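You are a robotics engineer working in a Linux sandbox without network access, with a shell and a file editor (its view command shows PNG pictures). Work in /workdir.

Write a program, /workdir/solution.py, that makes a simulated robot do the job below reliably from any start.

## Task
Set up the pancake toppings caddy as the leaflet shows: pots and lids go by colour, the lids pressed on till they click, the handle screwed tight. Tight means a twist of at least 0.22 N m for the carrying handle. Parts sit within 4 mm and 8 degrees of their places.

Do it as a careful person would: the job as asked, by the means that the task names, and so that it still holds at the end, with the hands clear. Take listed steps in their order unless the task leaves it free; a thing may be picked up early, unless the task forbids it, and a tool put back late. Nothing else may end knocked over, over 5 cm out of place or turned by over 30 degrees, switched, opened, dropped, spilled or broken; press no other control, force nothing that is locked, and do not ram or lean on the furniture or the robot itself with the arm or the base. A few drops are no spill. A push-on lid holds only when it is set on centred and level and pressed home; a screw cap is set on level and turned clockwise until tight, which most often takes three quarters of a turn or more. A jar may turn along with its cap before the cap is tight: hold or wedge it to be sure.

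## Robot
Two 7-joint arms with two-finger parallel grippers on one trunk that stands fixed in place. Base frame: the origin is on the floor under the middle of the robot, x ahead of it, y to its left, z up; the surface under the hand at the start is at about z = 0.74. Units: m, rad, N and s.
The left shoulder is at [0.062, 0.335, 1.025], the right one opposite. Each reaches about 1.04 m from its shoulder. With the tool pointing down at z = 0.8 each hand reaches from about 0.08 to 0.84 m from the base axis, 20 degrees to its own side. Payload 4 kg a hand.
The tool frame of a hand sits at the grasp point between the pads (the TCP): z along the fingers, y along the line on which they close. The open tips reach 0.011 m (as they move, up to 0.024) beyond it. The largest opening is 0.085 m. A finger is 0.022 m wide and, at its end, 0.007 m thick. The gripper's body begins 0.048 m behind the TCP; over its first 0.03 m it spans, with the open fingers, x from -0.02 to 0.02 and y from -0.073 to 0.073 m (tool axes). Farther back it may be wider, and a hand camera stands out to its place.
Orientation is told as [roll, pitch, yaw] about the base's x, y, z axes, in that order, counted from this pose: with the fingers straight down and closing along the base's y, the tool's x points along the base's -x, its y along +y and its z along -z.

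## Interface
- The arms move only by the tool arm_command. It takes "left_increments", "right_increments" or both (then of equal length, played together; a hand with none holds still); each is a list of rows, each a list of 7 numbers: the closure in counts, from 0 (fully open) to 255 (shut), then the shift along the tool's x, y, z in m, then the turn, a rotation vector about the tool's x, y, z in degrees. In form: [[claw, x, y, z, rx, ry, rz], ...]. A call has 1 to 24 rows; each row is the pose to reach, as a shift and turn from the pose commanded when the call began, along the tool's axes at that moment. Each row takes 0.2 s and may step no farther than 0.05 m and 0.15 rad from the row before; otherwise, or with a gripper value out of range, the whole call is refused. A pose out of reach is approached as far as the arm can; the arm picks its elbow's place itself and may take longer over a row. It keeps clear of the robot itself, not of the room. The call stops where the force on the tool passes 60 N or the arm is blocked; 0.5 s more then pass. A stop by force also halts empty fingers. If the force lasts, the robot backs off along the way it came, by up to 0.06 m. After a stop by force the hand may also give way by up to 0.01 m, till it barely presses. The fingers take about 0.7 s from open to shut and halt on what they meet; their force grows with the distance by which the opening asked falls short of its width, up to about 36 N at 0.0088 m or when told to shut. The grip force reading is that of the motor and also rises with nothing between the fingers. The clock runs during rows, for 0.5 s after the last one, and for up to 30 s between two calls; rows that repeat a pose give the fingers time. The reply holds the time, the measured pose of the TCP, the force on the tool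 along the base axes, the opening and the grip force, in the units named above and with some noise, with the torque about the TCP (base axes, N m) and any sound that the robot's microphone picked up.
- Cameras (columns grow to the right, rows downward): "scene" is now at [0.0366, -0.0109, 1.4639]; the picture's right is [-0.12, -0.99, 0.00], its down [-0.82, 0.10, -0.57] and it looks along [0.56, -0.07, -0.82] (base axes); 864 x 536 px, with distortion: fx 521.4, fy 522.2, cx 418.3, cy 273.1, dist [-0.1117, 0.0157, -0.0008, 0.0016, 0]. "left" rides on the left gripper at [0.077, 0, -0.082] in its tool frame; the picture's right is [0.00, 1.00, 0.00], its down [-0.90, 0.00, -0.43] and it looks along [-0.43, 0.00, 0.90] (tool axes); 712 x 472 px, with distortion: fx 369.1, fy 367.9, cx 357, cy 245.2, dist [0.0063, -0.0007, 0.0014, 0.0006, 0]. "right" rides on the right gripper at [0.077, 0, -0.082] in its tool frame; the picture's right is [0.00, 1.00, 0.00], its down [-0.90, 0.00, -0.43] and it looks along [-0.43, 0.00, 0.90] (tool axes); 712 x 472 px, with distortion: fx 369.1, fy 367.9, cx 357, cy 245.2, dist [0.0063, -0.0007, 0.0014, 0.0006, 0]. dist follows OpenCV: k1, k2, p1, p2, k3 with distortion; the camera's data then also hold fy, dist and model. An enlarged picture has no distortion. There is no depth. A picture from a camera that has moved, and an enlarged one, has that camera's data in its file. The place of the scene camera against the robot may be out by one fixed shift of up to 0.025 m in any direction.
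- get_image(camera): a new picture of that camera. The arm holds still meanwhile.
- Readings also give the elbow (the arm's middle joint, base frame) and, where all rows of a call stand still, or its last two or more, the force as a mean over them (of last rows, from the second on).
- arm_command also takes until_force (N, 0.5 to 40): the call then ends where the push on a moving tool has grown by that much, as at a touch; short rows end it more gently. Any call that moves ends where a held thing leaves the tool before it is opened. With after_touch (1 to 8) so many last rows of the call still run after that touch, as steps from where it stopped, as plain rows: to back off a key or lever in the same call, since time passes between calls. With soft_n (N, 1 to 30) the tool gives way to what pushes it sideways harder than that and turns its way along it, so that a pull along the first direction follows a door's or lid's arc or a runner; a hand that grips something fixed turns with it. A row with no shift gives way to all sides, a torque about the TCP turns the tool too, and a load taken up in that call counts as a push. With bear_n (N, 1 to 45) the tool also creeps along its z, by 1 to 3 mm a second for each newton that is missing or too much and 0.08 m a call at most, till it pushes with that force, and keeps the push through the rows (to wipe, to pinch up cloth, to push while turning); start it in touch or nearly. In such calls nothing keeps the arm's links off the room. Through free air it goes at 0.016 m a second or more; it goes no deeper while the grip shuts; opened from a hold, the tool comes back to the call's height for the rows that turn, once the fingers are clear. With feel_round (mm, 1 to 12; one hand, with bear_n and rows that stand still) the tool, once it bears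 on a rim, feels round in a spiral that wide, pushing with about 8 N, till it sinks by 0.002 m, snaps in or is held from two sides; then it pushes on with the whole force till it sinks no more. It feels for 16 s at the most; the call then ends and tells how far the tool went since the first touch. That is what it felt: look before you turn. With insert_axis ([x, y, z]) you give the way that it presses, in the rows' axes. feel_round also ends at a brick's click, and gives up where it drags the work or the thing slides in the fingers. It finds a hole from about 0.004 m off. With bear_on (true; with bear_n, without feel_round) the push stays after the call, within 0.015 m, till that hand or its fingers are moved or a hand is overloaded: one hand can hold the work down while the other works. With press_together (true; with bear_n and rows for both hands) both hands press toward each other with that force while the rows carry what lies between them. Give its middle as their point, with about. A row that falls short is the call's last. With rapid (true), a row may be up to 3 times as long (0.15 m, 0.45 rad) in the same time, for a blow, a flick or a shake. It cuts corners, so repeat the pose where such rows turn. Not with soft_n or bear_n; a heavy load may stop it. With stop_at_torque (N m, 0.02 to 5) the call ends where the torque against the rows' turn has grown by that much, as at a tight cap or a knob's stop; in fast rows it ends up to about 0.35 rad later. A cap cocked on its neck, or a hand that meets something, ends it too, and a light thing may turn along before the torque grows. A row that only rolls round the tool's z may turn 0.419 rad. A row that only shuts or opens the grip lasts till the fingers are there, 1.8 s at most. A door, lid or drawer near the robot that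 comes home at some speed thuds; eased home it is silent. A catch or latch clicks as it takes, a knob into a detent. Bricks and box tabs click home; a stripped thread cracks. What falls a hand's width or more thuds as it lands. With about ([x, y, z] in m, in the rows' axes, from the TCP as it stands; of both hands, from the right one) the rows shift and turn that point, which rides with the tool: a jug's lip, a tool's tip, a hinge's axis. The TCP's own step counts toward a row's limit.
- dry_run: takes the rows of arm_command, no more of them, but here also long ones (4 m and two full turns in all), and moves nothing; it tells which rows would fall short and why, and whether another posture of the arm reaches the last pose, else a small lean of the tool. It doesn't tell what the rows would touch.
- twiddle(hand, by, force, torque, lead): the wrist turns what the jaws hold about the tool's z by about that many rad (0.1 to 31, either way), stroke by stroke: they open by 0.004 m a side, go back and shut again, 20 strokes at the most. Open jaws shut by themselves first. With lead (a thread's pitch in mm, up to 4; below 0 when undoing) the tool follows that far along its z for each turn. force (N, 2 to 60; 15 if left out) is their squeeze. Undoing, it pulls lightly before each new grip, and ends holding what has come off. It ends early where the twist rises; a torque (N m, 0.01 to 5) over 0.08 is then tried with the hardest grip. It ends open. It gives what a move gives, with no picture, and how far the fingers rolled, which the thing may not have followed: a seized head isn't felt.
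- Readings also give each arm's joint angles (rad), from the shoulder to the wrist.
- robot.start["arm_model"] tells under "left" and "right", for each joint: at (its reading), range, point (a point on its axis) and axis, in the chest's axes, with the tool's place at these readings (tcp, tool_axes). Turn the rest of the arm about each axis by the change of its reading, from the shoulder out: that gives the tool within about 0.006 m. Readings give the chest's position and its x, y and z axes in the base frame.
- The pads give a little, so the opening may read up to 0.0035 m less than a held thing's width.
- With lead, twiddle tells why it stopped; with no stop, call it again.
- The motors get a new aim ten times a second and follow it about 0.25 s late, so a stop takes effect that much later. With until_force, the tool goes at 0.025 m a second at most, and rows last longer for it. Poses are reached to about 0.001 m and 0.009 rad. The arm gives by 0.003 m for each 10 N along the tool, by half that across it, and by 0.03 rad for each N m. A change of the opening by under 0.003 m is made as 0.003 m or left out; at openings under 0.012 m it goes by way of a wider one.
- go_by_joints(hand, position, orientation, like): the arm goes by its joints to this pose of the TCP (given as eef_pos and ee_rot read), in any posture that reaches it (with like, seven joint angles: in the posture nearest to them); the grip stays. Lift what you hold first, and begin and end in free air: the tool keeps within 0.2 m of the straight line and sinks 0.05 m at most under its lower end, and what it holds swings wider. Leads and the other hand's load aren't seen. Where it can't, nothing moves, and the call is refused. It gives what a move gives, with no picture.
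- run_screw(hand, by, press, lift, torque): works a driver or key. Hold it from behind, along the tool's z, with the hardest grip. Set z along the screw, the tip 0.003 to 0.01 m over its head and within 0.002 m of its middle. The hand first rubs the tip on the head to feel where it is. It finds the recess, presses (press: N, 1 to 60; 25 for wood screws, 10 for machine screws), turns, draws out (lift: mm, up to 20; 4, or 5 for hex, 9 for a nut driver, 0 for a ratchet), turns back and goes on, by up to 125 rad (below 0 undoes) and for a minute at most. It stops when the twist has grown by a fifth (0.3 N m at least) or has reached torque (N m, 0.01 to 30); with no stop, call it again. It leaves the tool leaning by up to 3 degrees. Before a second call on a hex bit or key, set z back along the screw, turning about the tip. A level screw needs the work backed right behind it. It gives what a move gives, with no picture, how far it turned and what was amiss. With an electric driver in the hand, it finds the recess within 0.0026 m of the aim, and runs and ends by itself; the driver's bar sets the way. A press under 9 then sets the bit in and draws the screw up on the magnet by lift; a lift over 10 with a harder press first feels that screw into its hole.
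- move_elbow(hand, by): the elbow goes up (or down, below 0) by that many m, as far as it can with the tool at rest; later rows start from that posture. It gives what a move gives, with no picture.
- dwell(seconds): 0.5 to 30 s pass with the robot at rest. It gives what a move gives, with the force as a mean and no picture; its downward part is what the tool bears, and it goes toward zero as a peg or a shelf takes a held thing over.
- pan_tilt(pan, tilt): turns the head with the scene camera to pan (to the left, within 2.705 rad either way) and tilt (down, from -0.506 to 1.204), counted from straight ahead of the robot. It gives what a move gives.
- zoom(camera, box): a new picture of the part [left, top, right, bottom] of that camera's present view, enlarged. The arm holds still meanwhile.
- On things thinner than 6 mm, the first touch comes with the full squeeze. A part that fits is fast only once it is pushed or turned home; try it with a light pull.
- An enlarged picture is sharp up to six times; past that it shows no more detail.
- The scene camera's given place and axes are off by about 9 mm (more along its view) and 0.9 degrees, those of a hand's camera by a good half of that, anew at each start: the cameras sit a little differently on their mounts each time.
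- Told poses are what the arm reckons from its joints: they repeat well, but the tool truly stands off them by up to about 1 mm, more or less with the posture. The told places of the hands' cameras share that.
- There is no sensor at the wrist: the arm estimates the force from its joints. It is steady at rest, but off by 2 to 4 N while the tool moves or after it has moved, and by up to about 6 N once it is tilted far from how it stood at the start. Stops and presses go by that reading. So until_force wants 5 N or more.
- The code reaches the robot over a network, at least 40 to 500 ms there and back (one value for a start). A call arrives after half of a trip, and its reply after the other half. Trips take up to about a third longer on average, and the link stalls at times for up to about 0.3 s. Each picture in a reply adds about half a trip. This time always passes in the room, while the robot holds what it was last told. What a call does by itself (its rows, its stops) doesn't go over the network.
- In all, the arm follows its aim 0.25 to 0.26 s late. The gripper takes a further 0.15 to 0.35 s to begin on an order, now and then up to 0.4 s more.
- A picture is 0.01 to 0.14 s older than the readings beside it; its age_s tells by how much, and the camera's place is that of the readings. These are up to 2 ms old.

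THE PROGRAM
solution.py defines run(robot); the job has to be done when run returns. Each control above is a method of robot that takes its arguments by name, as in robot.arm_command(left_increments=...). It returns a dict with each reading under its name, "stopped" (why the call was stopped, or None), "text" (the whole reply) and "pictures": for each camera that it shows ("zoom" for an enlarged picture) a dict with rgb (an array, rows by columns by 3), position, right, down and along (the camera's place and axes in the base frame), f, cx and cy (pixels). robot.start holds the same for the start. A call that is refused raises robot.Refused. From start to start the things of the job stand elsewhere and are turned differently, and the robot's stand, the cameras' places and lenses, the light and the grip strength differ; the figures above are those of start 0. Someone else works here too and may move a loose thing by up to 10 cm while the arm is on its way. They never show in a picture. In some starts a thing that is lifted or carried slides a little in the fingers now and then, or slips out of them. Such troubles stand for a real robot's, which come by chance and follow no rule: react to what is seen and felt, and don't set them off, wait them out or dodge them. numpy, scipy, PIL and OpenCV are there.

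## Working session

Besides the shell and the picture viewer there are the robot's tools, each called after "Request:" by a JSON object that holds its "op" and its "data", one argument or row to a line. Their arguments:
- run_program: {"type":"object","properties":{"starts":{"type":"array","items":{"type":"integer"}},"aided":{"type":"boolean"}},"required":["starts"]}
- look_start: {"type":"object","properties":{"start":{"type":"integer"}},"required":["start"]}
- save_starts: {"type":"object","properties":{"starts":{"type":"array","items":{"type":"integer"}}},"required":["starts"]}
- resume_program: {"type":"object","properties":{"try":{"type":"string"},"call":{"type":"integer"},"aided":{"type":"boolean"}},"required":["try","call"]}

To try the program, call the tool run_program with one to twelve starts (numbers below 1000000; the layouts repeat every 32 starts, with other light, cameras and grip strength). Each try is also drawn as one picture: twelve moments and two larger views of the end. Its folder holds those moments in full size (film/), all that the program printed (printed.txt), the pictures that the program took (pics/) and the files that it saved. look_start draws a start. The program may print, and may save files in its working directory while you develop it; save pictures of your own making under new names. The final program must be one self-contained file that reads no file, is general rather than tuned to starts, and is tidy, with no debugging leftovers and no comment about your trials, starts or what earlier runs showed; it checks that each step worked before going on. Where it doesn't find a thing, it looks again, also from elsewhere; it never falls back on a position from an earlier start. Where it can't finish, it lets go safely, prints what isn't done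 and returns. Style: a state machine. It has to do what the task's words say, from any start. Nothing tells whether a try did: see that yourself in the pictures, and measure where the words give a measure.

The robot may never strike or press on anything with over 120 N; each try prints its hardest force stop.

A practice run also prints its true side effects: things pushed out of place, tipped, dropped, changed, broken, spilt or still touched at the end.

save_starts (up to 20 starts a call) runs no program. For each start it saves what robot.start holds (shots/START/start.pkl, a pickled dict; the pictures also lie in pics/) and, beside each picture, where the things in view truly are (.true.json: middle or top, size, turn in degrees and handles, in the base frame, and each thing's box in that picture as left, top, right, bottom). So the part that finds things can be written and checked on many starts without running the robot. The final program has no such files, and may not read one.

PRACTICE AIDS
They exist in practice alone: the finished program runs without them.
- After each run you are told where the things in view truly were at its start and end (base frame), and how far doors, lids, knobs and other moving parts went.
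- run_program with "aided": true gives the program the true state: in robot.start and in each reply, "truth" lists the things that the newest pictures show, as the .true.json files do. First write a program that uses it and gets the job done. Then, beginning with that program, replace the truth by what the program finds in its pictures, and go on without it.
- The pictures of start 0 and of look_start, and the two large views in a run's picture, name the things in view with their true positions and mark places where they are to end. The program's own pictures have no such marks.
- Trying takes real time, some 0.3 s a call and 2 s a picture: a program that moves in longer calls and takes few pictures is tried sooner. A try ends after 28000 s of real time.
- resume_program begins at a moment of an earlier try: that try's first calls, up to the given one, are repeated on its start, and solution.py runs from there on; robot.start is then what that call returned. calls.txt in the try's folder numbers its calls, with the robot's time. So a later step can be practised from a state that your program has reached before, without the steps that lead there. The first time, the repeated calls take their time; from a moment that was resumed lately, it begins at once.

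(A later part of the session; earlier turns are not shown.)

```bash
cd /workdir && cat src/30_vision.py
```

```text
# --------------------------------------------------------------------------------------
# Vision: outlines of the models are matched to colour edges in the pictures.
# --------------------------------------------------------------------------------------

# Colours as multiples of the table's colour, and the least saturation at which they count.
COLOURS = {
    "red": ((0.95, 0.27, 0.23), 0.35), "green": ((0.32, 0.66, 0.29), 0.30),
    "yellow": ((1.20, 0.93, 0.16), 0.66), "blue": ((0.25, 0.48, 0.97), 0.35),
    "ice": ((0.44, 0.97, 1.27), 0.35), "wood": ((1.05, 0.77, 0.48), 0.28),
}
HUE_TOLERANCE = {"red": 0.40, "green": 0.40, "yellow": 0.25, "blue": 0.25, "ice": 0.22, "wood": 0.22}

# Where a colour is probed, as distances outward from its outline, and with what weight.
PROBES = {"marble": {-0.045: 0.4, -0.025: 0.3, -0.005: 0.3, 0.010: -0.5, 0.020: -0.5}}

MOUNT_FREEDOM = np.array([0.01, 0.01, 0.01, 0.015, 0.015, 0.015])
WORK_AREA = np.array([(0.26, -0.66), (0.98, 0.62)])

Trace = namedtuple("Trace", "points normals pixels found merits")


def ramp(value, low, high):
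    return np.clip((value - low) / (high - low), 0, 1)


def tint(rgb, colour):
    """Each pixel's saturation toward the colour, and how well its hue agrees (0 to 1)."""
    wanted = np.float32(COLOURS[colour][0]) - np.mean(COLOURS[colour][0], dtype=np.float32)
    brightness = rgb.mean(-1)
    chroma = rgb - brightness[..., None]
    along = chroma @ wanted / length(wanted)
    hue_error = np.arccos(np.clip(along / (np.linalg.norm(chroma, axis=-1) + 1e-6), -1, 1))
    return along / (brightness + 0.02), ramp(hue_error / HUE_TOLERANCE[colour], 1.3, 0.7)


def blueness(rgb):
    return (rgb[..., 2] - rgb[..., 0]) / (rgb[..., 2] + rgb[..., 0] + 0.05)


def likeness(rgb, colour):
    """How much each pixel looks like the colour, from 0 to 1."""
    if colour == "black":
        return ramp(rgb.max(-1), 0.50, 0.34)
    if colour == "cream":
        return ramp(rgb.min(-1) / cv2.blur(rgb.mean(-1), (61, 61)), 1.1, 1.3)
    if colour == "marble":
        grey = np.ptp(cv2.blur(rgb, (3, 3)), axis=-1) < 0.14 * rgb.mean(-1)
        blue = cv2.GaussianBlur(blueness(rgb) * grey, (0, 0), 1.5)
        return np.where(grey, ramp(cv2.dilate(blue, np.ones((5, 5))), -0.01, 0.05), 0.3)
    saturation, hue = tint(rgb, colour)
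    return hue * ramp(saturation / COLOURS[colour][1], 0.8, 1.2)


def told_frame(picture):
    axes = np.c_[picture["right"], picture["down"], picture["along"]]
    return pose(picture["position"], Rotation.from_matrix(axes).as_matrix())


class Camera:
    """What is learnt about one camera: how it sits on its carrier, and its colour cast."""

    def __init__(self, first_picture, carrier):
        self.mount = self.told_mount = inverse(carrier) @ told_frame(first_picture)
        pixels = first_picture["rgb"].reshape(-1, 3).astype(np.float32)
        self.white = np.median(pixels[pixels.sum(1) > np.median(pixels.sum(1))], axis=0)


class View:
    """One picture, with the pose of the camera's carrier and the solids that stand in the way of the view."""

    def __init__(self, picture, camera, carrier, screens):
        self.camera, self.carrier, self.screens = camera, carrier, screens
        self.focal = np.array([picture["f"], picture.get("fy", picture["f"])])
        self.centre = np.array([picture["cx"], picture["cy"]])
        self.distortion = np.array(picture.get("dist", np.zeros(5)), float)
        self.rgb = picture["rgb"].astype(np.float32) / camera.white
        self.size = np.array(self.rgb.shape[1::-1])

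    @property
    def frame(self):
        return self.carrier @ self.camera.mount

    def behind(self, solids):
        """The same picture with more solids in the way."""
        view = copy.copy(self)
        view.screens = self.screens + solids
        return view

    def of_carrier(self):
        """The same picture in the carrier's own frame."""
        view = copy.copy(self)
        view.carrier, view.screens = np.eye(4), []
        return view

    def scale(self, where):
        """Pixels to the metre at a pose."""
        return self.focal[0] / max(apart(self.frame, where), 0.03)

    def project(self, points):
        local = moved(inverse(self.frame), points)
        depth = np.maximum(local[..., 2], 0.005)
        x, y = local[..., 0] / depth, local[..., 1] / depth
        k1, k2, p1, p2, k3 = self.distortion
        r2 = np.minimum(x * x + y * y, 2.0)
        radial = 1 + r2 * (k1 + r2 * (k2 + r2 * k3))
        near = x * x + y * y < 2.0
        return np.stack([x * radial + near * (2 * p1 * x * y + p2 * (r2 + 2 * x * x)),
                         y * radial + near * (p1 * (r2 + 2 * y * y) + 2 * p2 * x * y)],
                        -1) * self.focal + self.centre

    def on_plane(self, pixels, z):
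        """Where the rays through the pixels meet the level plane at height z."""
        matrix = np.array([[self.focal[0], 0, self.centre[0]], [0, self.focal[1], self.centre[1]], [0, 0, 1]])
        flat = cv2.undistortPoints(np.array(pixels, float).reshape(-1, 1, 2), matrix, self.distortion)[:, 0]
        rays = np.c_[flat, np.ones(len(flat))] @ self.frame[:3, :3].T
        eye = place_of(self.frame)
        return eye + rays * ((z - eye[2]) / np.minimum(rays[:, 2:], -1e-3))

    def sample(self, pixels):
        pixels = np.clip(pixels, -9, 2000).astype(np.float32)
        return cv2.remap(self.rgb, pixels[..., 0], pixels[..., 1], cv2.INTER_LINEAR)

    def shows(self, pixels, margin=2):
        return np.all((pixels > margin) & (pixels < self.size - 1 - margin), axis=-1)

    def sees(self, points, screens):
        eye = place_of(self.frame)
        return ~np.any([np.zeros(len(points), bool)] + [screen.hides(eye, points) for screen in screens], axis=0)

    def hull(self, points):
        """The convex outline of a body: its corners in the picture and their indices."""
        pixels = self.project(points)
        order = cv2.convexHull(pixels.astype(np.float32), returnPoints=False)[:, 0]
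        return pixels[order], order


def outward_normals(corners):
    sides = np.roll(corners, -1, 0) - corners
    lengths = np.linalg.norm(sides, axis=1) + 1e-9
    return np.c_[sides[:, 1], -sides[:, 0]] / lengths[:, None], lengths


def covered(corners, pixels, margin):
    normals, _ = outward_normals(corners)
    return (pixels @ normals.T - np.sum(corners * normals, 1)).max(1) < margin


def visible_edges(view, outlines, where, screens):
    """Evenly spaced points on each outline: (colour, model points, pixels, outward normals)."""
    hulls = [view.hull(moved(where, outline.points)) for outline in outlines]
    edges = []
    for index, (outline, (corners, order)) in enumerate(zip(outlines, hulls)):
        if outline.colour is None or len(order) < 3:
            continue
        normals, lengths = outward_normals(corners)
        ends = np.cumsum(lengths)
        along = (np.arange(count := int(np.clip(ends[-1] / 4, 24, 200))) + 0.5) * ends[-1] / count
        side = np.searchsorted(ends, along)
        share = (1 - (ends[side] - along) / lengths[side])[:, None]
        points = outline.points[order[side]] * (1 - share) + outline.points[np.roll(order, -1)[side]] * share
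        pixels = view.project(moved(where, points))
        keep = view.shows(pixels, 4)
        for other, (other_corners, _) in enumerate(hulls):
            if other != index and outlines[other].hides:
                keep &= ~covered(other_corners, pixels, 1.0)
            if outline.colour == "line" and outlines[other].colour == "opening":
                keep &= covered(other_corners, pixels, -2.0)
        if keep.any():
            edges.append((outline.colour, points[keep], pixels[keep], normals[side][keep]))
    if not edges:
        return []
    in_sight = view.sees(moved(where, np.vstack([edge[1] for edge in edges])), screens)
    shares = np.split(in_sight, np.cumsum([len(edge[1]) for edge in edges]))
    return [(colour, *(column[keep] for column in columns))
            for (colour, *columns), keep in zip(edges, shares) if keep.any()]


def edge_merit(rgb, colour):
    """Along profiles sampled every half pixel: edge strength, and how much it looks like the body's edge."""
    inside, outside = np.s_[:, 2:-10], np.s_[:, 10:-2]
    change = rgb[:, 2:] - rgb[:, :-2]
    if colour == "marble":
        summed = np.cumsum(blueness(rgb), axis=1)
        merit = ramp((2 * summed[:, 6:-6] - summed[:, :-12] - summed[:, 12:]) / 6, 0, 0.02)
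    elif colour in LINES:
        merit = ramp(np.linalg.norm(change, axis=-1)[:, 5:-5], 0.01, 0.08)
    elif colour == "black":
        brightness = rgb.mean(-1)
        merit = ramp(brightness[inside], 0.60, 0.40) * ramp(brightness[outside] / (brightness[inside] + 0.02), 1.2, 2.0)
    else:
        change -= change.mean(-1, keepdims=True)
        saturation, hue = tint(rgb, colour)
        merit = hue[inside] * ramp((saturation[inside] - saturation[outside]) / COLOURS[colour][1], 0.1, 0.6)
    return np.linalg.norm(change, axis=-1), merit


def trace(view, outlines, where, reach):
    """Searches across the model's outlines, `reach` metres each way, for the real edges."""
    span = int(np.clip(reach * view.scale(where), 2, 40)) + 3
    offsets = np.arange(-2 * span, 2 * span + 1) / 2
    parts = [(np.zeros((0, 3)), np.zeros((0, 2)), np.zeros((0, 2)), np.zeros(0, bool), np.zeros((0, 4 * span - 11)))]
    for colour, points, pixels, normals in visible_edges(view, outlines, where, view.screens):
        across = pixels[:, None] + offsets[:, None] * normals[:, None]
        tangents = normals[:, None, ::-1] * (1, -1)
        sideways = range(-7, 8) if colour in ("marble", *LINES) else range(-1, 2)
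        strength, merit = edge_merit(np.mean([view.sample(across + k * tangents) for k in sideways], axis=0), colour)
        before, here, after = strength[:, 4:-6], strength[:, 5:-5], strength[:, 6:-4]
        merit = merit * ((here >= before) & (here > after)) * here / (here + 0.04) * view.shows(across[:, 6:-6], 4)
        best = np.arange(len(points)), np.argmax(merit * (1 - 0.5 * (offsets[6:-6] / span) ** 2), axis=1)
        bend = np.minimum(before[best] - 2 * here[best] + after[best], -1e-6)
        offset = offsets[6:-6][best[1]] + 0.25 * (before[best] - after[best]) / bend
        parts.append((points, normals, pixels + offset[:, None] * normals, merit[best] > 0.12, merit))
    return Trace(*(np.concatenate(column) for column in zip(*parts)))


def misses(view, edges, where):
    """By how many pixels the traced edges lie outside the model's outline."""
    return np.sum((edges.pixels - view.project(moved(where, edges.points))) * edges.normals, 1)


class Fit:
    """A model's pose under adjustment; `freedom` is how far it may be out along and about the pivot's axes."""

    def __init__(self, model, where, freedom, pivot=None):
        self.frame = self.guess = pose(moved(where, model.middle)) if pivot is None else pivot
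        self.offset = inverse(self.frame) @ where
        self.outlines = [outline._replace(points=moved(self.offset, outline.points)) for outline in model.outlines]
        self.freedom = np.maximum(freedom, 1e-6)
        self.traces = []

    @property
    def where(self):
        return self.frame @ self.offset

    @property
    def in_sight(self):
        return sum(len(edges.found) for _, edges in self.traces)

    @property
    def matched(self):
        """How many points of the outline lie on real edges."""
        return sum(np.sum(abs(misses(view, edges, self.frame))[edges.found] < max(1.2, 0.0009 * view.scale(self.frame)))
                   for view, edges in self.traces)

    @property
    def support(self):
        return self.matched / max(self.in_sight, 12)

    def vote(self, views, reach):
        """Tries all shifts and turns on the table within reach, and takes the one that meets the most edges."""
        steps = np.linspace(-reach, reach, 25)
        swing = min(reach / np.linalg.norm(self.outlines[0].points, axis=1).max(), self.freedom[5], 0.3)
        trials = np.array(list(itertools.product(steps, steps, np.linspace(-swing, swing, 1 + 10 * (swing > 0.01)))))
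        votes = -0.01 * np.linalg.norm(trials, axis=1)
        for view in views:
            edges = trace(view, self.outlines, self.frame, 1.5 * reach)
            if edges.found.any():
                rates = [(misses(view, edges, self.frame) - misses(view, edges, self.frame @ nudge)) * 2000
                         for nudge in (shift(x=0.001), shift(y=0.001), turn("z", 0.001))]
                blur = max(1.5, (steps[1] - steps[0]) * view.scale(self.frame))
                merits = cv2.GaussianBlur(np.pad(edges.merits, ((0, 0), (8, 8))), (31, 1), blur)
                columns = np.clip(trials @ rates + merits.shape[1] / 2, 0, merits.shape[1] - 1).astype(int)
                votes += merits[np.arange(len(merits)), columns].sum(1)
        x, y, yaw = trials[votes.argmax()]
        self.frame = self.frame @ level((x, y, 0), yaw)
        return self

    def retrace(self, views, reach):
        self.traces = [(view, trace(view, self.outlines, self.frame, reach)) for view in views]

    def refine(self, views, reach):
        """Moves the model onto the edges, searching less far in each round."""
        for reach in narrowing(reach):
            self.retrace(views, reach)
            adjust([self], reach)
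        return self


def narrowing(reach):
    return np.geomspace(reach, 0.001, 1 + int(np.log2(reach / 0.0007)))


def adjust(fits, reach, camera=None):
    """Robust least squares over the fits' traced edges, for their poses and optionally a camera's mount."""
    spread = np.concatenate([fit.freedom for fit in fits] + [MOUNT_FREEDOM])
    widths = np.geomspace(reach, 0.0004, 8) if camera else reach * np.array([1.0, 0.5, 0.3, 0.3])
    for width in widths:
        strayed = [to_step(inverse(fit.guess) @ fit.frame) for fit in fits]
        strayed.append(to_step(inverse(camera.told_mount) @ camera.mount) if camera else np.zeros(6))
        matrix, pull = np.diag(spread ** -2.0), -np.concatenate(strayed) / spread ** 2
        for i, fit in enumerate(fits):
            for view, edges in fit.traces:
                to_camera = inverse(view.frame) @ fit.frame
                local = moved(to_camera, edges.points)
                slope = edges.normals * view.focal / local[:, 2:]
                slope = np.c_[slope, -np.sum(slope * local[:, :2], 1) / local[:, 2]]
                own = slope @ to_camera[:3, :3]
                jacobian = np.zeros((len(local), len(spread)))
                jacobian[:, 6 * i:6 * i + 6] = np.c_[own, np.cross(edges.points, own)]
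                if view.camera is camera:
                    jacobian[:, -6:] = -np.c_[slope, np.cross(local, slope)]
                error = misses(view, edges, fit.frame)
                weight = 0.3 * edges.found / (1 + (error / max(width * view.scale(fit.frame), 0.8)) ** 2) ** 2
                matrix += jacobian.T @ (jacobian * weight[:, None])
                pull += jacobian.T @ (error * weight)
        steps = np.linalg.solve(matrix, pull).reshape(-1, 6)
        for fit, step in zip(fits, steps):
            fit.frame = fit.frame @ from_step(step)
        if camera:
            camera.mount = camera.mount @ from_step(steps[-1])


def search(view, outlines, stances, around, radius, count):
    """Slides each stance over the table; returns the best (score, pose) pairs for colour inside and none outside."""
    cell, rim = 0.003, 80
    half = int(radius / cell) + rim
    grid = np.moveaxis(np.mgrid[-half:half + 1, -half:half + 1], 0, -1) * cell + around[:2]
    open_view = np.ones(view.rgb.shape[:2], np.float32)
    for screen in view.screens:
        cv2.fillConvexPoly(open_view, view.hull(screen.points)[0].astype(np.int32), 0)
    colour_map = functools.cache(lambda colour: likeness(view.rgb, colour).astype(np.float32) * open_view)

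    @functools.cache
    def layer(colour, height):
        pixels = view.project(np.dstack([grid, np.full(grid.shape[:2], height)])).astype(np.float32)
        return cv2.blur(cv2.remap(colour_map(colour), pixels[..., 0], pixels[..., 1], cv2.INTER_LINEAR), (3, 3))

    middle = view.on_plane([view.size / 2], TABLE)[0] * (1, 1, 0)
    inner = 2 * (half - rim) + 1
    scores = np.zeros((len(stances), inner, inner), np.float32)
    for score, stance in zip(scores, stances):
        where = pose(middle) @ stance
        edges = visible_edges(view, outlines, where, [])
        for colour, points, pixels, normals in edges:
            some = slice(None, None, len(points) // 24 + 1)
            heights = moved(where, points[some])[:, 2].round(2)
            for offset, sign in PROBES.get(colour, {-0.003: 1, 0.007: -1}).items():
                probes = view.on_plane(pixels[some] + normals[some] * offset * view.scale(where), heights[:, None])
                cells = np.clip(np.round((probes - middle)[:, :2] / cell).astype(int) + rim, 0, 2 * rim)
                for (i, j), height in zip(cells, heights):
                    score += layer(colour, height)[i:i + inner, j:j + inner] * np.float32(sign / len(heights) / len(edges))
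    places = grid[rim:-rim, rim:-rim]
    best, results = scores.max(0) * np.all((places > WORK_AREA[0]) & (places < WORK_AREA[1]), axis=-1), []
    for _ in range(count):
        i, j = np.unravel_index(best.argmax(), best.shape)
        results.append((best[i, j], shift(*places[i, j]) @ stances[scores[:, i, j].argmax()]))
        cv2.circle(best, (int(j), int(i)), 9, -1.0, -1)
    return results
```

```bash
cd /workdir && cat src/40_arm.py src/50_things.py
```

```text
# --------------------------------------------------------------------------------------
# The arms.
# --------------------------------------------------------------------------------------

UPPER_ARM, FOREARM = 0.421, 0.314
STRETCH_RANGE = (0.28, 0.718)
BEND_RANGE = (0.3, 1.95)
ROLL_LIMIT = 1.3
TWIST_LIMIT = 2.8
ROWS_PER_CALL = 24
TOUCH_FORCE = 7


# The distance from shoulder to wrist, and the wrist's three joint angles.
Posture = namedtuple("Posture", "stretch roll bend twist")


class Trouble(Exception):
    """A step did not work out; the message says how."""


def tool_pose(position, yaw, pitch=0.0):
    """Fingers down, then leaned; at yaw 0 the camera is on the robot's side and pitch < 0 points away."""
    return level(position, yaw) @ turn("y", pitch) @ pose(rotation=FINGERS_DOWN)


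def aimed(point, yaw, pitch, distance):
    """The tool pose from which the hand's camera sees the point just over the finger tips."""
    tool = tool_pose(point, yaw, pitch)
    return tool @ pose(-HAND_CAMERA - distance * np.array([-0.35, 0, 0.937]))


def lean_of(tool):
    return np.pi - tilt_of(tool)


def yaw_and_lean(tool):
    """Splits a tool's orientation into a turn about the vertical and a lean (rotation vector) after it."""
    rotation = Rotation.from_matrix(tool[:3, :3] @ FINGERS_DOWN)
    _, _, z, w = rotation.as_quat()
    yaw = 2 * np.arctan2(z, w)
    return yaw, (Rotation.from_euler("z", -yaw) * rotation).as_rotvec()


def between(start, end, step, angle_step):
    """The poses of a straight move in even steps, without its start."""
    change = to_step(inverse(start) @ end)
    count = int(max(length(change[:3]) / step, length(change[3:]) / angle_step) + 0.999) or 1
    return [start @ from_step(change * i / count) for i in range(1, count + 1)]


class Link:
    """Passes calls to the robot and keeps the newest readings."""

    def __init__(self, robot):
        self.robot = robot
        self.readings = dict(robot.start)

    def call(self, control, **arguments):
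        try:
            reply = getattr(self.robot, control)(**arguments)
        except self.robot.Refused as refusal:
            raise Trouble(f"{control} was refused: {refusal}") from refusal
        self.readings.update(reply)
        return reply


class Arm:
    def __init__(self, link, name):
        self.link, self.name = link, name
        self.side = 1 if name == "left" else -1
        self.camera = Camera(link.robot.start["pictures"][name], self.tool)
        self.shoulder = np.add(link.readings["chest position"], link.robot.start["arm_model"][name]["point"][1])
        self.home = tool_pose((0.34, 0.52 * self.side, 1.08), np.pi / 2 * self.side)
        self.opening = FULL_OPENING
        self.heard = ""
        self.view = None

    def reading(self, what):
        return np.array(self.link.readings[f"{self.name}_{what}"])

    @property
    def tool(self):
        turned = Rotation.from_euler("xyz", self.reading("ee_rot")).as_matrix()
        return pose(self.reading("eef_pos"), turned @ FINGERS_DOWN)

    @property
    def gap(self):
        return float(self.reading("finger_gap"))

    @property
    def hand(self):
        return hand_model(round(self.gap * 1000))

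    def solids(self):
        """The hand and the arm's two long links, as they stand."""
        joints = [self.shoulder, self.reading("elbow"), moved(self.tool, WRIST)]
        ball = rounded_block(0.06, 0.06, 0.12, 0.06)[::5] - (0, 0, 0.06)
        return ([solid.at(self.tool) for solid in self.hand.solids]
                + [Solid(np.vstack([ball + near, ball + far])) for near, far in zip(joints, joints[1:])])

    def grips(self, width):
        """Whether the fingers are shut on something of about that width."""
        return abs(self.gap - width) < 0.0045 and self.reading("grip_force") > 8

    def posture(self, tool):
        """The posture in which the arm reaches the pose with its elbow up."""
        reach = moved(tool, WRIST) - self.shoulder
        stretch = length(reach)
        cosine = (FOREARM ** 2 + stretch ** 2 - UPPER_ARM ** 2) / (2 * FOREARM * stretch)
        slope = np.arcsin(reach[2] / stretch) - np.arccos(np.clip(cosine, -1, 1))
        along, aside, up = (turn("y", slope) @ turn("z", -bearing(reach)) @ tool)[:3, :3]
        return Posture(stretch, np.arctan2(aside[2], -up[2]), np.arccos(np.clip(along[2], -1, 1)),
                       self.side * np.arctan2(-along[1], along[0]))

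    def strain(self, tool):
        """How awkward the pose is; infinite if it is out of reach."""
        stretch, roll, bend, twist = self.posture(tool)
        if not (STRETCH_RANGE[0] < stretch < STRETCH_RANGE[1] and BEND_RANGE[0] < bend < BEND_RANGE[1]
                and abs(roll) < ROLL_LIMIT and abs(twist) < TWIST_LIMIT and lean_of(tool) < 1.1):
            return np.inf
        return (3 * lean_of(tool) + max(-tool[2, 0], 0) + 0.05 * abs(twist) + ramp(abs(twist), 2.2, TWIST_LIMIT)
                + 0.7 * ramp(stretch, 0.68, STRETCH_RANGE[1]) + 0.7 * ramp(stretch, 0.38, STRETCH_RANGE[0]))

    def in_reach(self, tool):
        """The pose, shifted level toward or away from the shoulder as far as the arm's length demands."""
        reach = moved(tool, WRIST) - self.shoulder
        stretch = np.clip(length(reach), STRETCH_RANGE[0] - 0.01, STRETCH_RANGE[1] + 0.006)
        flat = np.sqrt(max(stretch ** 2 - reach[2] ** 2, 0))
        return shift(*reach[:2] * (flat / length(reach[:2]) - 1)) @ tool

    def command(self, poses, **options):
        """One call, with a row for each pose; returns why it was stopped, or None."""
        claw = float(np.clip(round(255 * (1 - self.opening / FULL_OPENING)), 0, 255))
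        back = inverse(self.tool)
        steps = [to_step(back @ target) for target in poses]
        rows = [[claw, *step[:3].tolist(), *np.degrees(step[3:]).tolist()] for step in steps]
        reply = self.link.call("arm_command", **{f"{self.name}_increments": rows}, **options)
        self.heard += reply["text"].partition("heard:")[2]
        return reply["stopped"]

    def follow(self, path, step=0.045, angle_step=0.14, **options):
        """Goes through the poses; returns why it was stopped, or None."""
        path = list(path)
        while path:
            poses, last = [], self.tool
            while path and len(poses) < ROWS_PER_CALL:
                steps = between(last, path[0], step, angle_step)
                if len(poses) + len(steps) <= ROWS_PER_CALL:
                    last = path.pop(0)
                poses += steps[:ROWS_PER_CALL - len(poses)]
            stopped = self.command(poses, **options)
            if stopped:
                return stopped
            miss = to_step(inverse(self.tool) @ poses[-1])
            if length(miss[:3]) > 0.015 or length(miss[3:]) > 0.1:
                return "the arm fell short"
        return None

    def move(self, path, **options):
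        stopped = self.follow(path, **options)
        if stopped:
            raise Trouble(f"{self.name} arm: {stopped}")

    def feel(self, *path):
        """Goes slowly through the poses; returns whether a touch stopped it."""
        stopped = self.follow(path, step=0.005, until_force=TOUCH_FORCE)
        if stopped and "as much as was asked" not in stopped:
            raise Trouble(f"{self.name} arm: {stopped}")
        return bool(stopped)

    def lean(self, depth, until=lambda: True):
        """Presses down by aiming lower, `depth` at a time, then eases off; returns how far the tool really sank."""
        first, aimed_lower = self.tool[2, 3], 0.0
        while aimed_lower == 0 or not until() and aimed_lower < 0.06:
            if self.command([shift(z=-depth) @ self.tool] * 2):
                return first - self.tool[2, 3]
            aimed_lower += depth
        sunk = first - self.tool[2, 3]
        self.command([shift(z=(aimed_lower - sunk) * share) @ self.tool for share in (0.5, 1)])
        return sunk

    def settle(self, target, tolerance=0.0003):
        """Trims the pose by the readings."""
        for _ in range(4):
            error = to_step(inverse(self.tool) @ target)
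            if length(error[:3]) < tolerance and length(error[3:]) < 15 * tolerance:
                return
            self.move([target], step=0.01, angle_step=0.05)

    def set_opening(self, opening):
        self.opening = opening
        self.command([self.tool] * 2)

    def rise(self, height):
        self.move([self.in_reach(shift(z=height * share) @ self.tool) for share in (0.1, 0.3, 0.6, 1)], step=0.03)

    def is_contorted(self):
        """Whether the joints have left the elbow-up posture that the plans count on."""
        roll, bend = self.reading("joint angles")[4:6]
        return bend < 0 or abs(roll) > 2

    def unfold(self):
        """Goes home by the joints, so that the arm works elbow up whatever posture it was in."""
        self.link.call("go_by_joints", hand=self.name, position=place_of(self.home).tolist(),
                       orientation=[0, 0, self.side * np.pi / 2], like=[-0.6, 0.1, 0, 1.65, 0, 1.4, 2.15])

    def look(self):
        picture = self.link.call("get_image", camera=self.name)["pictures"][self.name]
        self.view = View(picture, self.camera, self.tool, self.hand.fingers.at(self.tool))
        return self.view


# --------------------------------------------------------------------------------------
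# The things on the table: where they are, how they are held and where they belong.
# --------------------------------------------------------------------------------------

# `tool` is the tool's pose on the part; `slack` is how much wider the fingers open to get there.
# Only a `final` grip may put the part in its seat.
Grip = namedtuple("Grip", "tool width slack cost final")

DECK_HEIGHT = 0.0445
POT_HEIGHT = 0.031
FLOOR_HEIGHT = 0.014
HANDLE_LYING = shift(-0.032, 0, 0.0111) @ turn("y", np.radians(82.5))


def grips_from_above(width, floor, pitches, yaws=(0,), offsets=(0,), slacks=(0.012,), rolls=(0,), final_pitch=30):
    """Grips whose lowest finger tip ends at the height `floor`, at `offsets` along the pads from the part's middle."""
    grips = []
    for pitch, yaw, offset, slack, roll in itertools.product(
            np.radians(pitches), np.radians(yaws), offsets, slacks, np.radians(rolls)):
        height = floor + FINGER_HALF_WIDTH * abs(np.sin(pitch)) + width / 2 * abs(np.sin(roll))
        tips = level((0, 0, height), yaw) @ turn("x", roll) @ tool_pose((offset, 0, 0), 0, pitch)
        grips.append(Grip(tips @ shift(z=-finger_reach(width)), width, slack, 100 * max(0.012 - slack, 0),
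                          abs(pitch) <= np.radians(final_pitch) and not roll))
    return grips


def handle_grips():
    """Along its axis for screwing; aslant on the head, or across the barrel, for when it lies."""
    def aslant(height, width, pitches, cost):
        tools = [tool_pose((0, 0, height), 0, side * pitch) for pitch in np.radians(pitches) for side in (1, -1)]
        return [Grip(tool @ shift(z=0.007 - finger_reach(width)), width, 0.012, cost, False) for tool in tools]

    return (grips_from_above(0.036, 0.046, [0]) + aslant(0.0545, 0.036, (30, 42, 55, 68, 82, 100, 118), 0)
            + aslant(0.008, 0.022, (62, 82, 100, 118), 1))


class Place(namedtuple("Place", "holder seat")):
    """A pose on the holder, or in the base frame if there is none."""

    @property
    def where(self):
        return self.holder.where @ self.seat if self.holder else self.seat


class Thing:
    """`rests` are its ways of lying on the table; `enough` is the support at which it counts as seen."""

    def __init__(self, name, model, rests=(np.eye(4),), enough=0.6):
        self.name, self.model, self.rests, self.enough = name, model, rests, enough
        self.place = None

    @property
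    def where(self):
        return self.place.where if self.place else None

    @property
    def holder(self):
        return self.place.holder if self.place else None

    @property
    def middle(self):
        return moved(self.where, self.model.middle)

    def shows_in(self, fit):
        return fit.support >= self.enough and fit.matched >= 15

    def stances(self):
        """The poses at the origin of the table in which it is searched for."""
        return [shift(z=TABLE) @ turned @ rest for rest in self.rests
                for turned in turns(10)[:36 if tilt_of(rest) else int(np.ceil(36 / len(self.model.alike)))]]


class Part(Thing):
    """A thing that goes into one of its `seats` on the cooler, at that `step` of the leaflet.

    It is free when `entry` above the seat, and has gone in when it stops less than `play` above it.
    """

    def __init__(self, step, name, model, grips, seats, entry, play, **looks):
        super().__init__(name, model, **looks)
        self.step, self.grips, self.seats, self.entry, self.play = step, grips, seats, entry, play
        self.done = False


def caddy_parts():
    """The parts in the leaflet's order."""
    leans = (0, 12, -12, 24, -24, 36, -36)
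    bays = [shift(x, 0, FLOOR_HEIGHT) for x in BAYS]
    pack_grips = grips_from_above(0.054, 0.004, (0, 15, -15, 30, -30, 45, -45), [90], (0.033, -0.033), (0.012, 0.006),
                                  (0, 6, -6))
    deck_grips = grips_from_above(0.028, 0.0155, leans[:5], range(0, 360, 30))
    spoon_grips = grips_from_above(0.011, 0.061, leans[:3], (0, 180), slacks=(0.018,))
    parts = [Part(2, "ice pack", ICE_PACK, pack_grips, bays, 0.022, 0.0028) for _ in bays]
    parts.append(Part(3, "deck", DECK, deck_grips, [shift(z=DECK_HEIGHT) @ way for way in turns(180)], 0.052, 0.0035))
    parts.append(Part(4, "handle", HANDLE, handle_grips(), [shift(z=DECK_HEIGHT + 0.029)], 0.024, 0.0075,
                      rests=(np.eye(4), HANDLE_LYING), enough=0.45))
    parts += [Part(5, f"{colour} pot", POTS[colour], grips_from_above(0.052, 0.033, leans),
                   [shift(*HOLES[colour], POT_HEIGHT)], 0.036, 0.008, enough=0.5) for colour in CORNERS]
    parts += [Part(6, f"{colour} lid", LIDS[colour], grips_from_above(0.019, 0.0115, leans, final_pitch=12),
                   [shift(*HOLES[colour], POT_HEIGHT + 0.045)], 0.022, 0.006) for colour in CORNERS]
    sockets = [shift(*socket, FLOOR_HEIGHT) for socket in SOCKETS.values()]
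    return parts + [Part(7, "spoon", SPOON, spoon_grips, sockets, 0.068, 0.015, enough=0.45) for _ in sockets]


def solids_of(things):
    return [solid for thing in things for solid in thing.model.at(thing.where)]


class Table:
    """What is known of the things on the table."""

    def __init__(self):
        self.leaflet = Thing("leaflet", LEAFLET)
        self.cooler = Thing("cooler", COOLER, enough=0.4)
        self.rack = Thing("spoon rack", RACK)
        self.parts = caddy_parts()
        self.things = [self.leaflet, self.cooler, self.rack] + self.parts
        self.deck = self.parts[2]
        loose = [self.leaflet, self.deck, self.rack, self.cooler]
        self.loose = loose + [part for step in (2, 6, 4, 5) for part in self.parts if part.step == step]
        for spoon, hole in zip(self.parts[-4:], RACK_HOLES):
            spoon.place = Place(self.rack, hole)

    @property
    def search_order(self):
        """The things that stand on the table, plain ones first so that they are not taken for the others."""
        return [thing for thing in self.loose + self.parts[-4:] if not thing.holder]

    def known(self):
        return [thing for thing in self.things if thing.place and (thing.holder or thing).place]

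    def landmarks(self):
        """The things whose outlines are sharp enough to calibrate a camera by."""
        return [part for part in self.parts if part.place and part.model not in (HANDLE, SPOON)]

    def solids(self, *leave_out):
        return solids_of(thing for thing in self.known() if thing not in leave_out) + SURROUNDINGS

    def marker(self, thing):
        """The thing to look at to learn where this one is."""
        thing = thing.holder or thing
        return self.deck if thing is self.cooler and self.deck.done else thing

    def put(self, thing, where):
        """Notes a measured pose; what the thing is fixed to goes along."""
        if thing.holder:
            thing, where = thing.holder, where @ inverse(thing.place.seat)
        thing.place = Place(None, where)

    def seat_deck(self, where):
        """From now on the cooler's frame is that of the deck, with its coloured rings."""
        self.deck.place = Place(self.cooler, shift(z=DECK_HEIGHT))
        self.put(self.deck, where)

    def vacant(self, part, holder, seats):
        taken = [other.place.seat for other in self.parts
                 if other is not part and other.model is part.model and other.holder is holder]
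        return [Place(holder, seat) for seat in seats if all(apart(seat, other) > 0.01 for other in taken)]

    def free_spots(self, part):
        """Points of bare table for setting the part down, the roomiest first."""
        solids = self.solids(part)
        grid = [np.array([x, y, TABLE]) for x in np.arange(0.36, 0.66, 0.03) for y in np.arange(-0.36, 0.37, 0.04)
                if abs(y) + part.model.radius < 0.42]
        enough = part.model.radius + 0.06

        def room(spot):
            return min(solid.distance(np.array([spot + (0, 0, 0.007)]), enough) for solid in solids)

        spots = []
        for gap, spot in sorted(((room(spot), spot) for spot in grid),
                                key=lambda item: 0.08 * length(item[1][:2] - (0.48, 0)) - item[0]):
            if gap > part.model.radius + 0.015 and all(length(spot - other) > 0.15 for other in spots):
                spots.append(spot)
        return spots[:4]

    def fit(self, thing, views, where, spread):
        """Fits the thing, at rest within about `spread` of the pose, to the views."""
        lying = tilt_of(where) > 0.5
        freedom = (spread, spread, 0.003 * lying, 0.1 * lying, 0.1 * lying, spread / thing.model.radius)
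        screens = self.solids(thing)
        views = [view.behind(screens) for view in views]
        return Fit(thing.model, where, freedom).vote(views, spread).refine(views, max(spread / 6, 0.002 + 0.004 * lying))

    def confirm(self, thing, views, spread=0.008):
        """Measures the thing anew if it still is about where it was."""
        fit = self.fit(thing, views, thing.where, spread)
        if thing.shows_in(fit):
            self.put(thing, fit.where)
        return thing.shows_in(fit)

    def candidates(self, thing, views, around=(0.62, 0.0), radius=0.68):
        """Fits at the likeliest places of the thing in the views, the best first."""
        others = [other for other in self.known() if thing not in (other, other.holder) and other is not thing.holder]
        rivals = solids_of(other for other in others if other is self.leaflet
                           or thing.model.colour in [outline.colour for outline in other.model.outlines])
        stances = [stance @ thing.place.seat if thing.holder else stance for stance in thing.stances()]
        guesses = [guess for view in views
                   for guess in search(view.behind(rivals), thing.model.patches, stances, np.array(around[:2]), radius, 5)]
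        least = max(0.12, 0.55 * max(score for score, _ in guesses))
        fits = [(score, self.fit(thing, views, where, min(thing.model.radius / 4, 0.035)))
                for score, where in guesses if score > least]
        return [fit for score, fit in sorted(fits, key=lambda item: -item[0] - 2 * item[1].support)
                if clearance(moved(fit.where, thing.model.skin) + (0, 0, 0.004), solids_of(others), 0) > -0.006]

    def put_best(self, thing, view):
        """Takes the likeliest place in the view as a first guess."""
        thing.place = None
        for fit in self.candidates(thing, [view])[:1]:
            self.put(thing, fit.where)

    def seek(self, thing, views, around, radius):
        """Searches the views near a point; returns whether the thing was found."""
        fits = [fit for fit in self.candidates(thing, views, around, radius) if thing.shows_in(fit)]
        if fits:
            self.put(thing, fits[0].where)
        return bool(fits)


class Head:
    """The scene camera."""

    def __init__(self, link, arms):
        self.link, self.arms = link, arms
        picture = link.robot.start["pictures"]["scene"]
        self.camera = Camera(picture, told_frame(picture))
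        self.wide = None

    def view_of(self, picture):
        return View(picture, self.camera, told_frame(picture), [solid for arm in self.arms for solid in arm.solids()])

    def face(self, pan):
        self.link.call("pan_tilt", pan=pan, tilt=0.95)

    def look(self):
        self.wide = self.view_of(self.link.call("get_image", camera="scene")["pictures"]["scene"])
        return self.wide

    def zoom(self, point, radius):
        """An enlarged view of what lies within the radius of a point."""
        half = self.wide.size / 2 * np.clip(2.4 * radius * self.wide.scale(pose(point)) / self.wide.size[1], 0.2, 1)
        middle = np.clip(self.wide.project(point), half, self.wide.size - half)
        box = [int(edge) for edge in (*(middle - half), *(middle + half))]
        return self.view_of(self.link.call("zoom", camera="scene", box=box)["pictures"]["zoom"])


def align(camera, sightings, reach):
    """Moves the camera's mount, and the fits as far as they are free, onto the edges in each fit's views."""
    for reach in narrowing(reach):
        for fit, views in sightings:
            fit.retrace(views, reach)
        adjust([fit for fit, _ in sightings], reach, camera)


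def calibrate_hand(arm, views, table):
    """Finds the camera's mount from the fingers and from the parallax of things; returns the things it measured."""
    fingers = Fit(arm.hand.fingers, np.eye(4), (0.0003, 0.0003, 0.0004, 0, 0, 0.002), np.eye(4))
    sightings = {arm: (fingers, [view.of_carrier() for view in views])}
    align(arm.camera, sightings.values(), 0.012)
    for thing in table.landmarks():
        showing = [view for view in views if view.shows(view.project(thing.middle), 30)]
        nearest = sorted(showing, key=lambda view: length(view.project(thing.middle) - view.centre))[:1]
        for found in table.candidates(thing, nearest, thing.middle, 0.06)[:1] if len(showing) > 1 else []:
            sightings[thing] = (Fit(thing.model, found.where, (0.02, 0.02, 0.0005, 0, 0, 0.1)),
                                [view.behind(table.solids(thing)) for view in showing])
    align(arm.camera, sightings.values(), 0.008)
    measured = [thing for thing, (fit, _) in sightings.items() if thing is not arm and thing.shows_in(fit)]
    if fingers.support < 0.5 or sum(sightings[thing][0].matched for thing in measured) < 200:
        raise Trouble(f"the {arm.name} camera's pictures do not agree")
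    for thing in measured:
        table.put(thing, sightings[thing][0].where)
    return measured


def calibrate_head(view, table, seen):
    """Finds the camera's mount from things that the hands have measured since the view showed them as `seen`."""
    sightings = []
    for thing, where in seen.items():
        fit, views = Fit(thing.model, thing.where, (0.0005, 0.0005, 0, 0, 0, 0.005)), [view.behind(table.solids(thing))]
        where = min((where @ way for way in thing.model.alike), key=lambda where: length(where - thing.where))
        fit.traces = [(view, trace(view, fit.outlines, where @ inverse(fit.offset), 0.002))]
        sightings.append((fit, views))
    adjust([fit for fit, _ in sightings], 0.06, view.camera)
    align(view.camera, sightings, 0.004)
    if sum(thing.shows_in(fit) for thing, (fit, _) in zip(seen, sightings)) < 3:
        raise Trouble("the head's picture does not agree with the hands'")
```

```bash
cd /workdir && cat src/60_planning.py
```

```text
# --------------------------------------------------------------------------------------
# Planning: which hand takes a part how, where it sets it down, and by which way it goes.
# --------------------------------------------------------------------------------------

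ROOM = 0.012
REGRIP_COST = 4.0
TRAVEL_FLOOR = TABLE + 0.065

# The grip is taken on the part turned by `way`, one of its alike turns; the move is `final` if it ends in a seat.
Plan = namedtuple("Plan", "cost arm grip way goal final")


def room_for(arm, grip, tool, solids):
    """How clear the open hand stays on its way down to the tool pose."""
    skin = hand_model(round((grip.width + grip.slack) * 1000)).skin
    room = ROOM
    for height in (0, 0.015, 0.035, 0.06, 0.09):
        if room > 0.001:
            room = clearance(moved(arm.in_reach(shift(z=height) @ tool), skin), solids, room)
    return room


def easiest_hold(arm, grip, part, place, solids):
    """The alike turn of the part at the place for which the grip, and a rise from it, come easiest: (cost, turn)."""
    rise = shift(z=part.entry if place.holder else 0.025)
    tools = [place.where @ way @ grip.tool for way in part.model.alike]
    strains = [max(arm.strain(tool), arm.strain(rise @ tool)) for tool in tools]
    best = (np.inf, np.eye(4))
    for index in np.argsort(strains):
        if strains[index] >= best[0]:
            break
        room = room_for(arm, grip, tools[index], solids)
        cost = strains[index] + 3 * (1 - room / ROOM) ** 2
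        if room > 0.001 and cost < best[0]:
            best = (cost, part.model.alike[index])
    return best


def resting_places(table, part):
    """Where the part may be set down to take it with another grip or the other hand."""
    if part.model is SPOON:
        return table.vacant(part, table.rack, RACK_HOLES) + table.vacant(part, table.cooler, part.seats)
    return [Place(None, level(spot, yaw) @ rest) for spot in table.free_spots(part) for rest in part.rests
            for yaw in ([0] if part.model.round and not tilt_of(rest) else np.radians([0, 120, 240]))]


def plan_transfer(table, arms, part, held=None, set_down=False):
    """The first move on the cheapest way into a seat, or None.

    `held` is the (arm, grip) that has the part now; with `set_down` it is to be set down and taken anew first.
    """
    options = [(arm, grip) for arm in arms for grip in part.grips] + ([held] if held else [])
    solids = table.solids(part)

    def holds(place):
        return place, [easiest_hold(arm, grip, part, place, solids) for arm, grip in options]

    def cheapest(origin, targets):
        plans = [Plan(pick + put + grip.cost + to_go, arm, grip, way, place._replace(seat=place.seat @ turned), not to_go)
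                 for (place, target), to_go in targets
                 for (arm, grip), (pick, way), (put, turned) in zip(options, origin, target) if grip.final or to_go]
        return min(plans, key=lambda plan: plan.cost, default=Plan(np.inf, *[None] * 5))

    start = [(0 if option is held else np.inf, np.eye(4)) for option in options] if held else holds(part.place)[1]
    finals = [(holds(seat), 0) for seat in table.vacant(part, table.cooler, part.seats)]
    regrips = []
    if set_down or cheapest(start, finals).cost > REGRIP_COST + 2:
        rests = [holds(place) for place in resting_places(table, part)]
        for _ in range(2):
            regrips = [(rest, REGRIP_COST + cheapest(rest[1], finals + regrips).cost) for rest in rests]
    plan = cheapest(start, regrips if set_down else finals + regrips)
    return plan if plan.cost < np.inf else None


def sweeps(arm, start, goal):
    """A way across from pose to pose, in fine steps, turning so that the last joint stays within its range."""
    (first_yaw, first_lean), (last_yaw, last_lean) = yaw_and_lean(start), yaw_and_lean(goal)
    ways = []
    for swing in wrapped(last_yaw - first_yaw) + np.array([0, 2 * np.pi, -2 * np.pi]):
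        count = 2 + int(max(apart(start, goal) / 0.03, (abs(swing) + length(last_lean - first_lean)) / 0.13))
        way = [arm.in_reach(level(place_of(start) * (1 - share) + place_of(goal) * share, first_yaw + swing * share)
                            @ from_step(np.r_[0, 0, 0, first_lean * (1 - share) + last_lean * share])
                            @ pose(rotation=FINGERS_DOWN)) for share in np.linspace(0, 1, count)]
        _, rolls, bends, twists = np.transpose([arm.posture(tool) for tool in way])
        twists = np.unwrap(np.r_[arm.reading("joint angles")[6], twists])
        if abs(twists[-1]) < np.pi and bends.max() < BEND_RANGE[1] + 0.05 and abs(rolls).max() < ROLL_LIMIT + 0.25:
            ways.append(way)
    return ways


def route(arm, goal, body, solids, margin=0.015):
    """Up, across and down to the goal: the lowest way on which the body (tool frame) stays clear."""
    start = arm.tool

    def room(tool):
        return clearance(moved(tool, body), solids, margin)

    def raised(tool, height):
        return arm.in_reach(shift(z=max(height - tool[2, 3], 0)) @ tool)

    def shaft(tool, height):
        return [raised(tool, z) for z in np.arange(height, tool[2, 3] + 0.005, -0.03)]

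    needed = [min(room(tool) - 0.002, margin / 3) for tool in (start, goal)]
    for height in np.arange(min(start[2, 3], goal[2, 3]), 1.16, 0.025):
        up, down = shaft(start, height)[::-1], shaft(goal, height)
        for way in sweeps(arm, raised(start, height), raised(goal, height)):
            afield = [tool for tool in way if min(apart(tool, start), apart(tool, goal)) > 0.05]
            if (all(moved(tool, body)[:, 2].min() > TRAVEL_FLOOR for tool in afield)
                    and all(room(tool) >= margin for tool in afield)
                    and all(room(tool) >= min(needed) for tool in way)
                    and all(room(tool) >= needed[0] for tool in up)
                    and all(room(tool) >= needed[1] for tool in down)):
                return up[:-1] + way + down[1:] + [goal]
    raise Trouble(f"no clear way for the {arm.name} hand")


def viewpoints(arm, point, distance, used, solids, margin):
    """Tool poses with a clear view of the point: easy ones first, and those least like the `used` ones."""
    def novelty(tool, other):
        baseline = length(moved(tool, HAND_CAMERA) - moved(other, HAND_CAMERA)) / distance
        return min(baseline, 0.7) * 4 + min(length(to_step(inverse(other) @ tool)[3:]), 1.6)

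    def cost(tool):
        swing = abs(arm.posture(tool).twist - arm.reading("joint angles")[6])
        return arm.strain(tool) + 0.1 * swing - min((novelty(tool, other) for other in used), default=0)

    tools = [aimed(point, yaw, pitch, distance) for yaw in np.radians(np.arange(0, 360, 20))
             for pitch in (0.35, 0.15, -0.05, -0.25, -0.5, -0.75)]
    screens = [solid for solid in solids if solid.distance(np.array([point]), 0.01) > 0.005]
    for tool in sorted((tool for tool in tools if arm.strain(tool) < np.inf), key=cost):
        if (clearance(moved(tool, arm.hand.skin), solids, margin) >= margin
                and not any(screen.hides(moved(tool, HAND_CAMERA), np.array([point]))[0] for screen in screens)):
            yield tool
```

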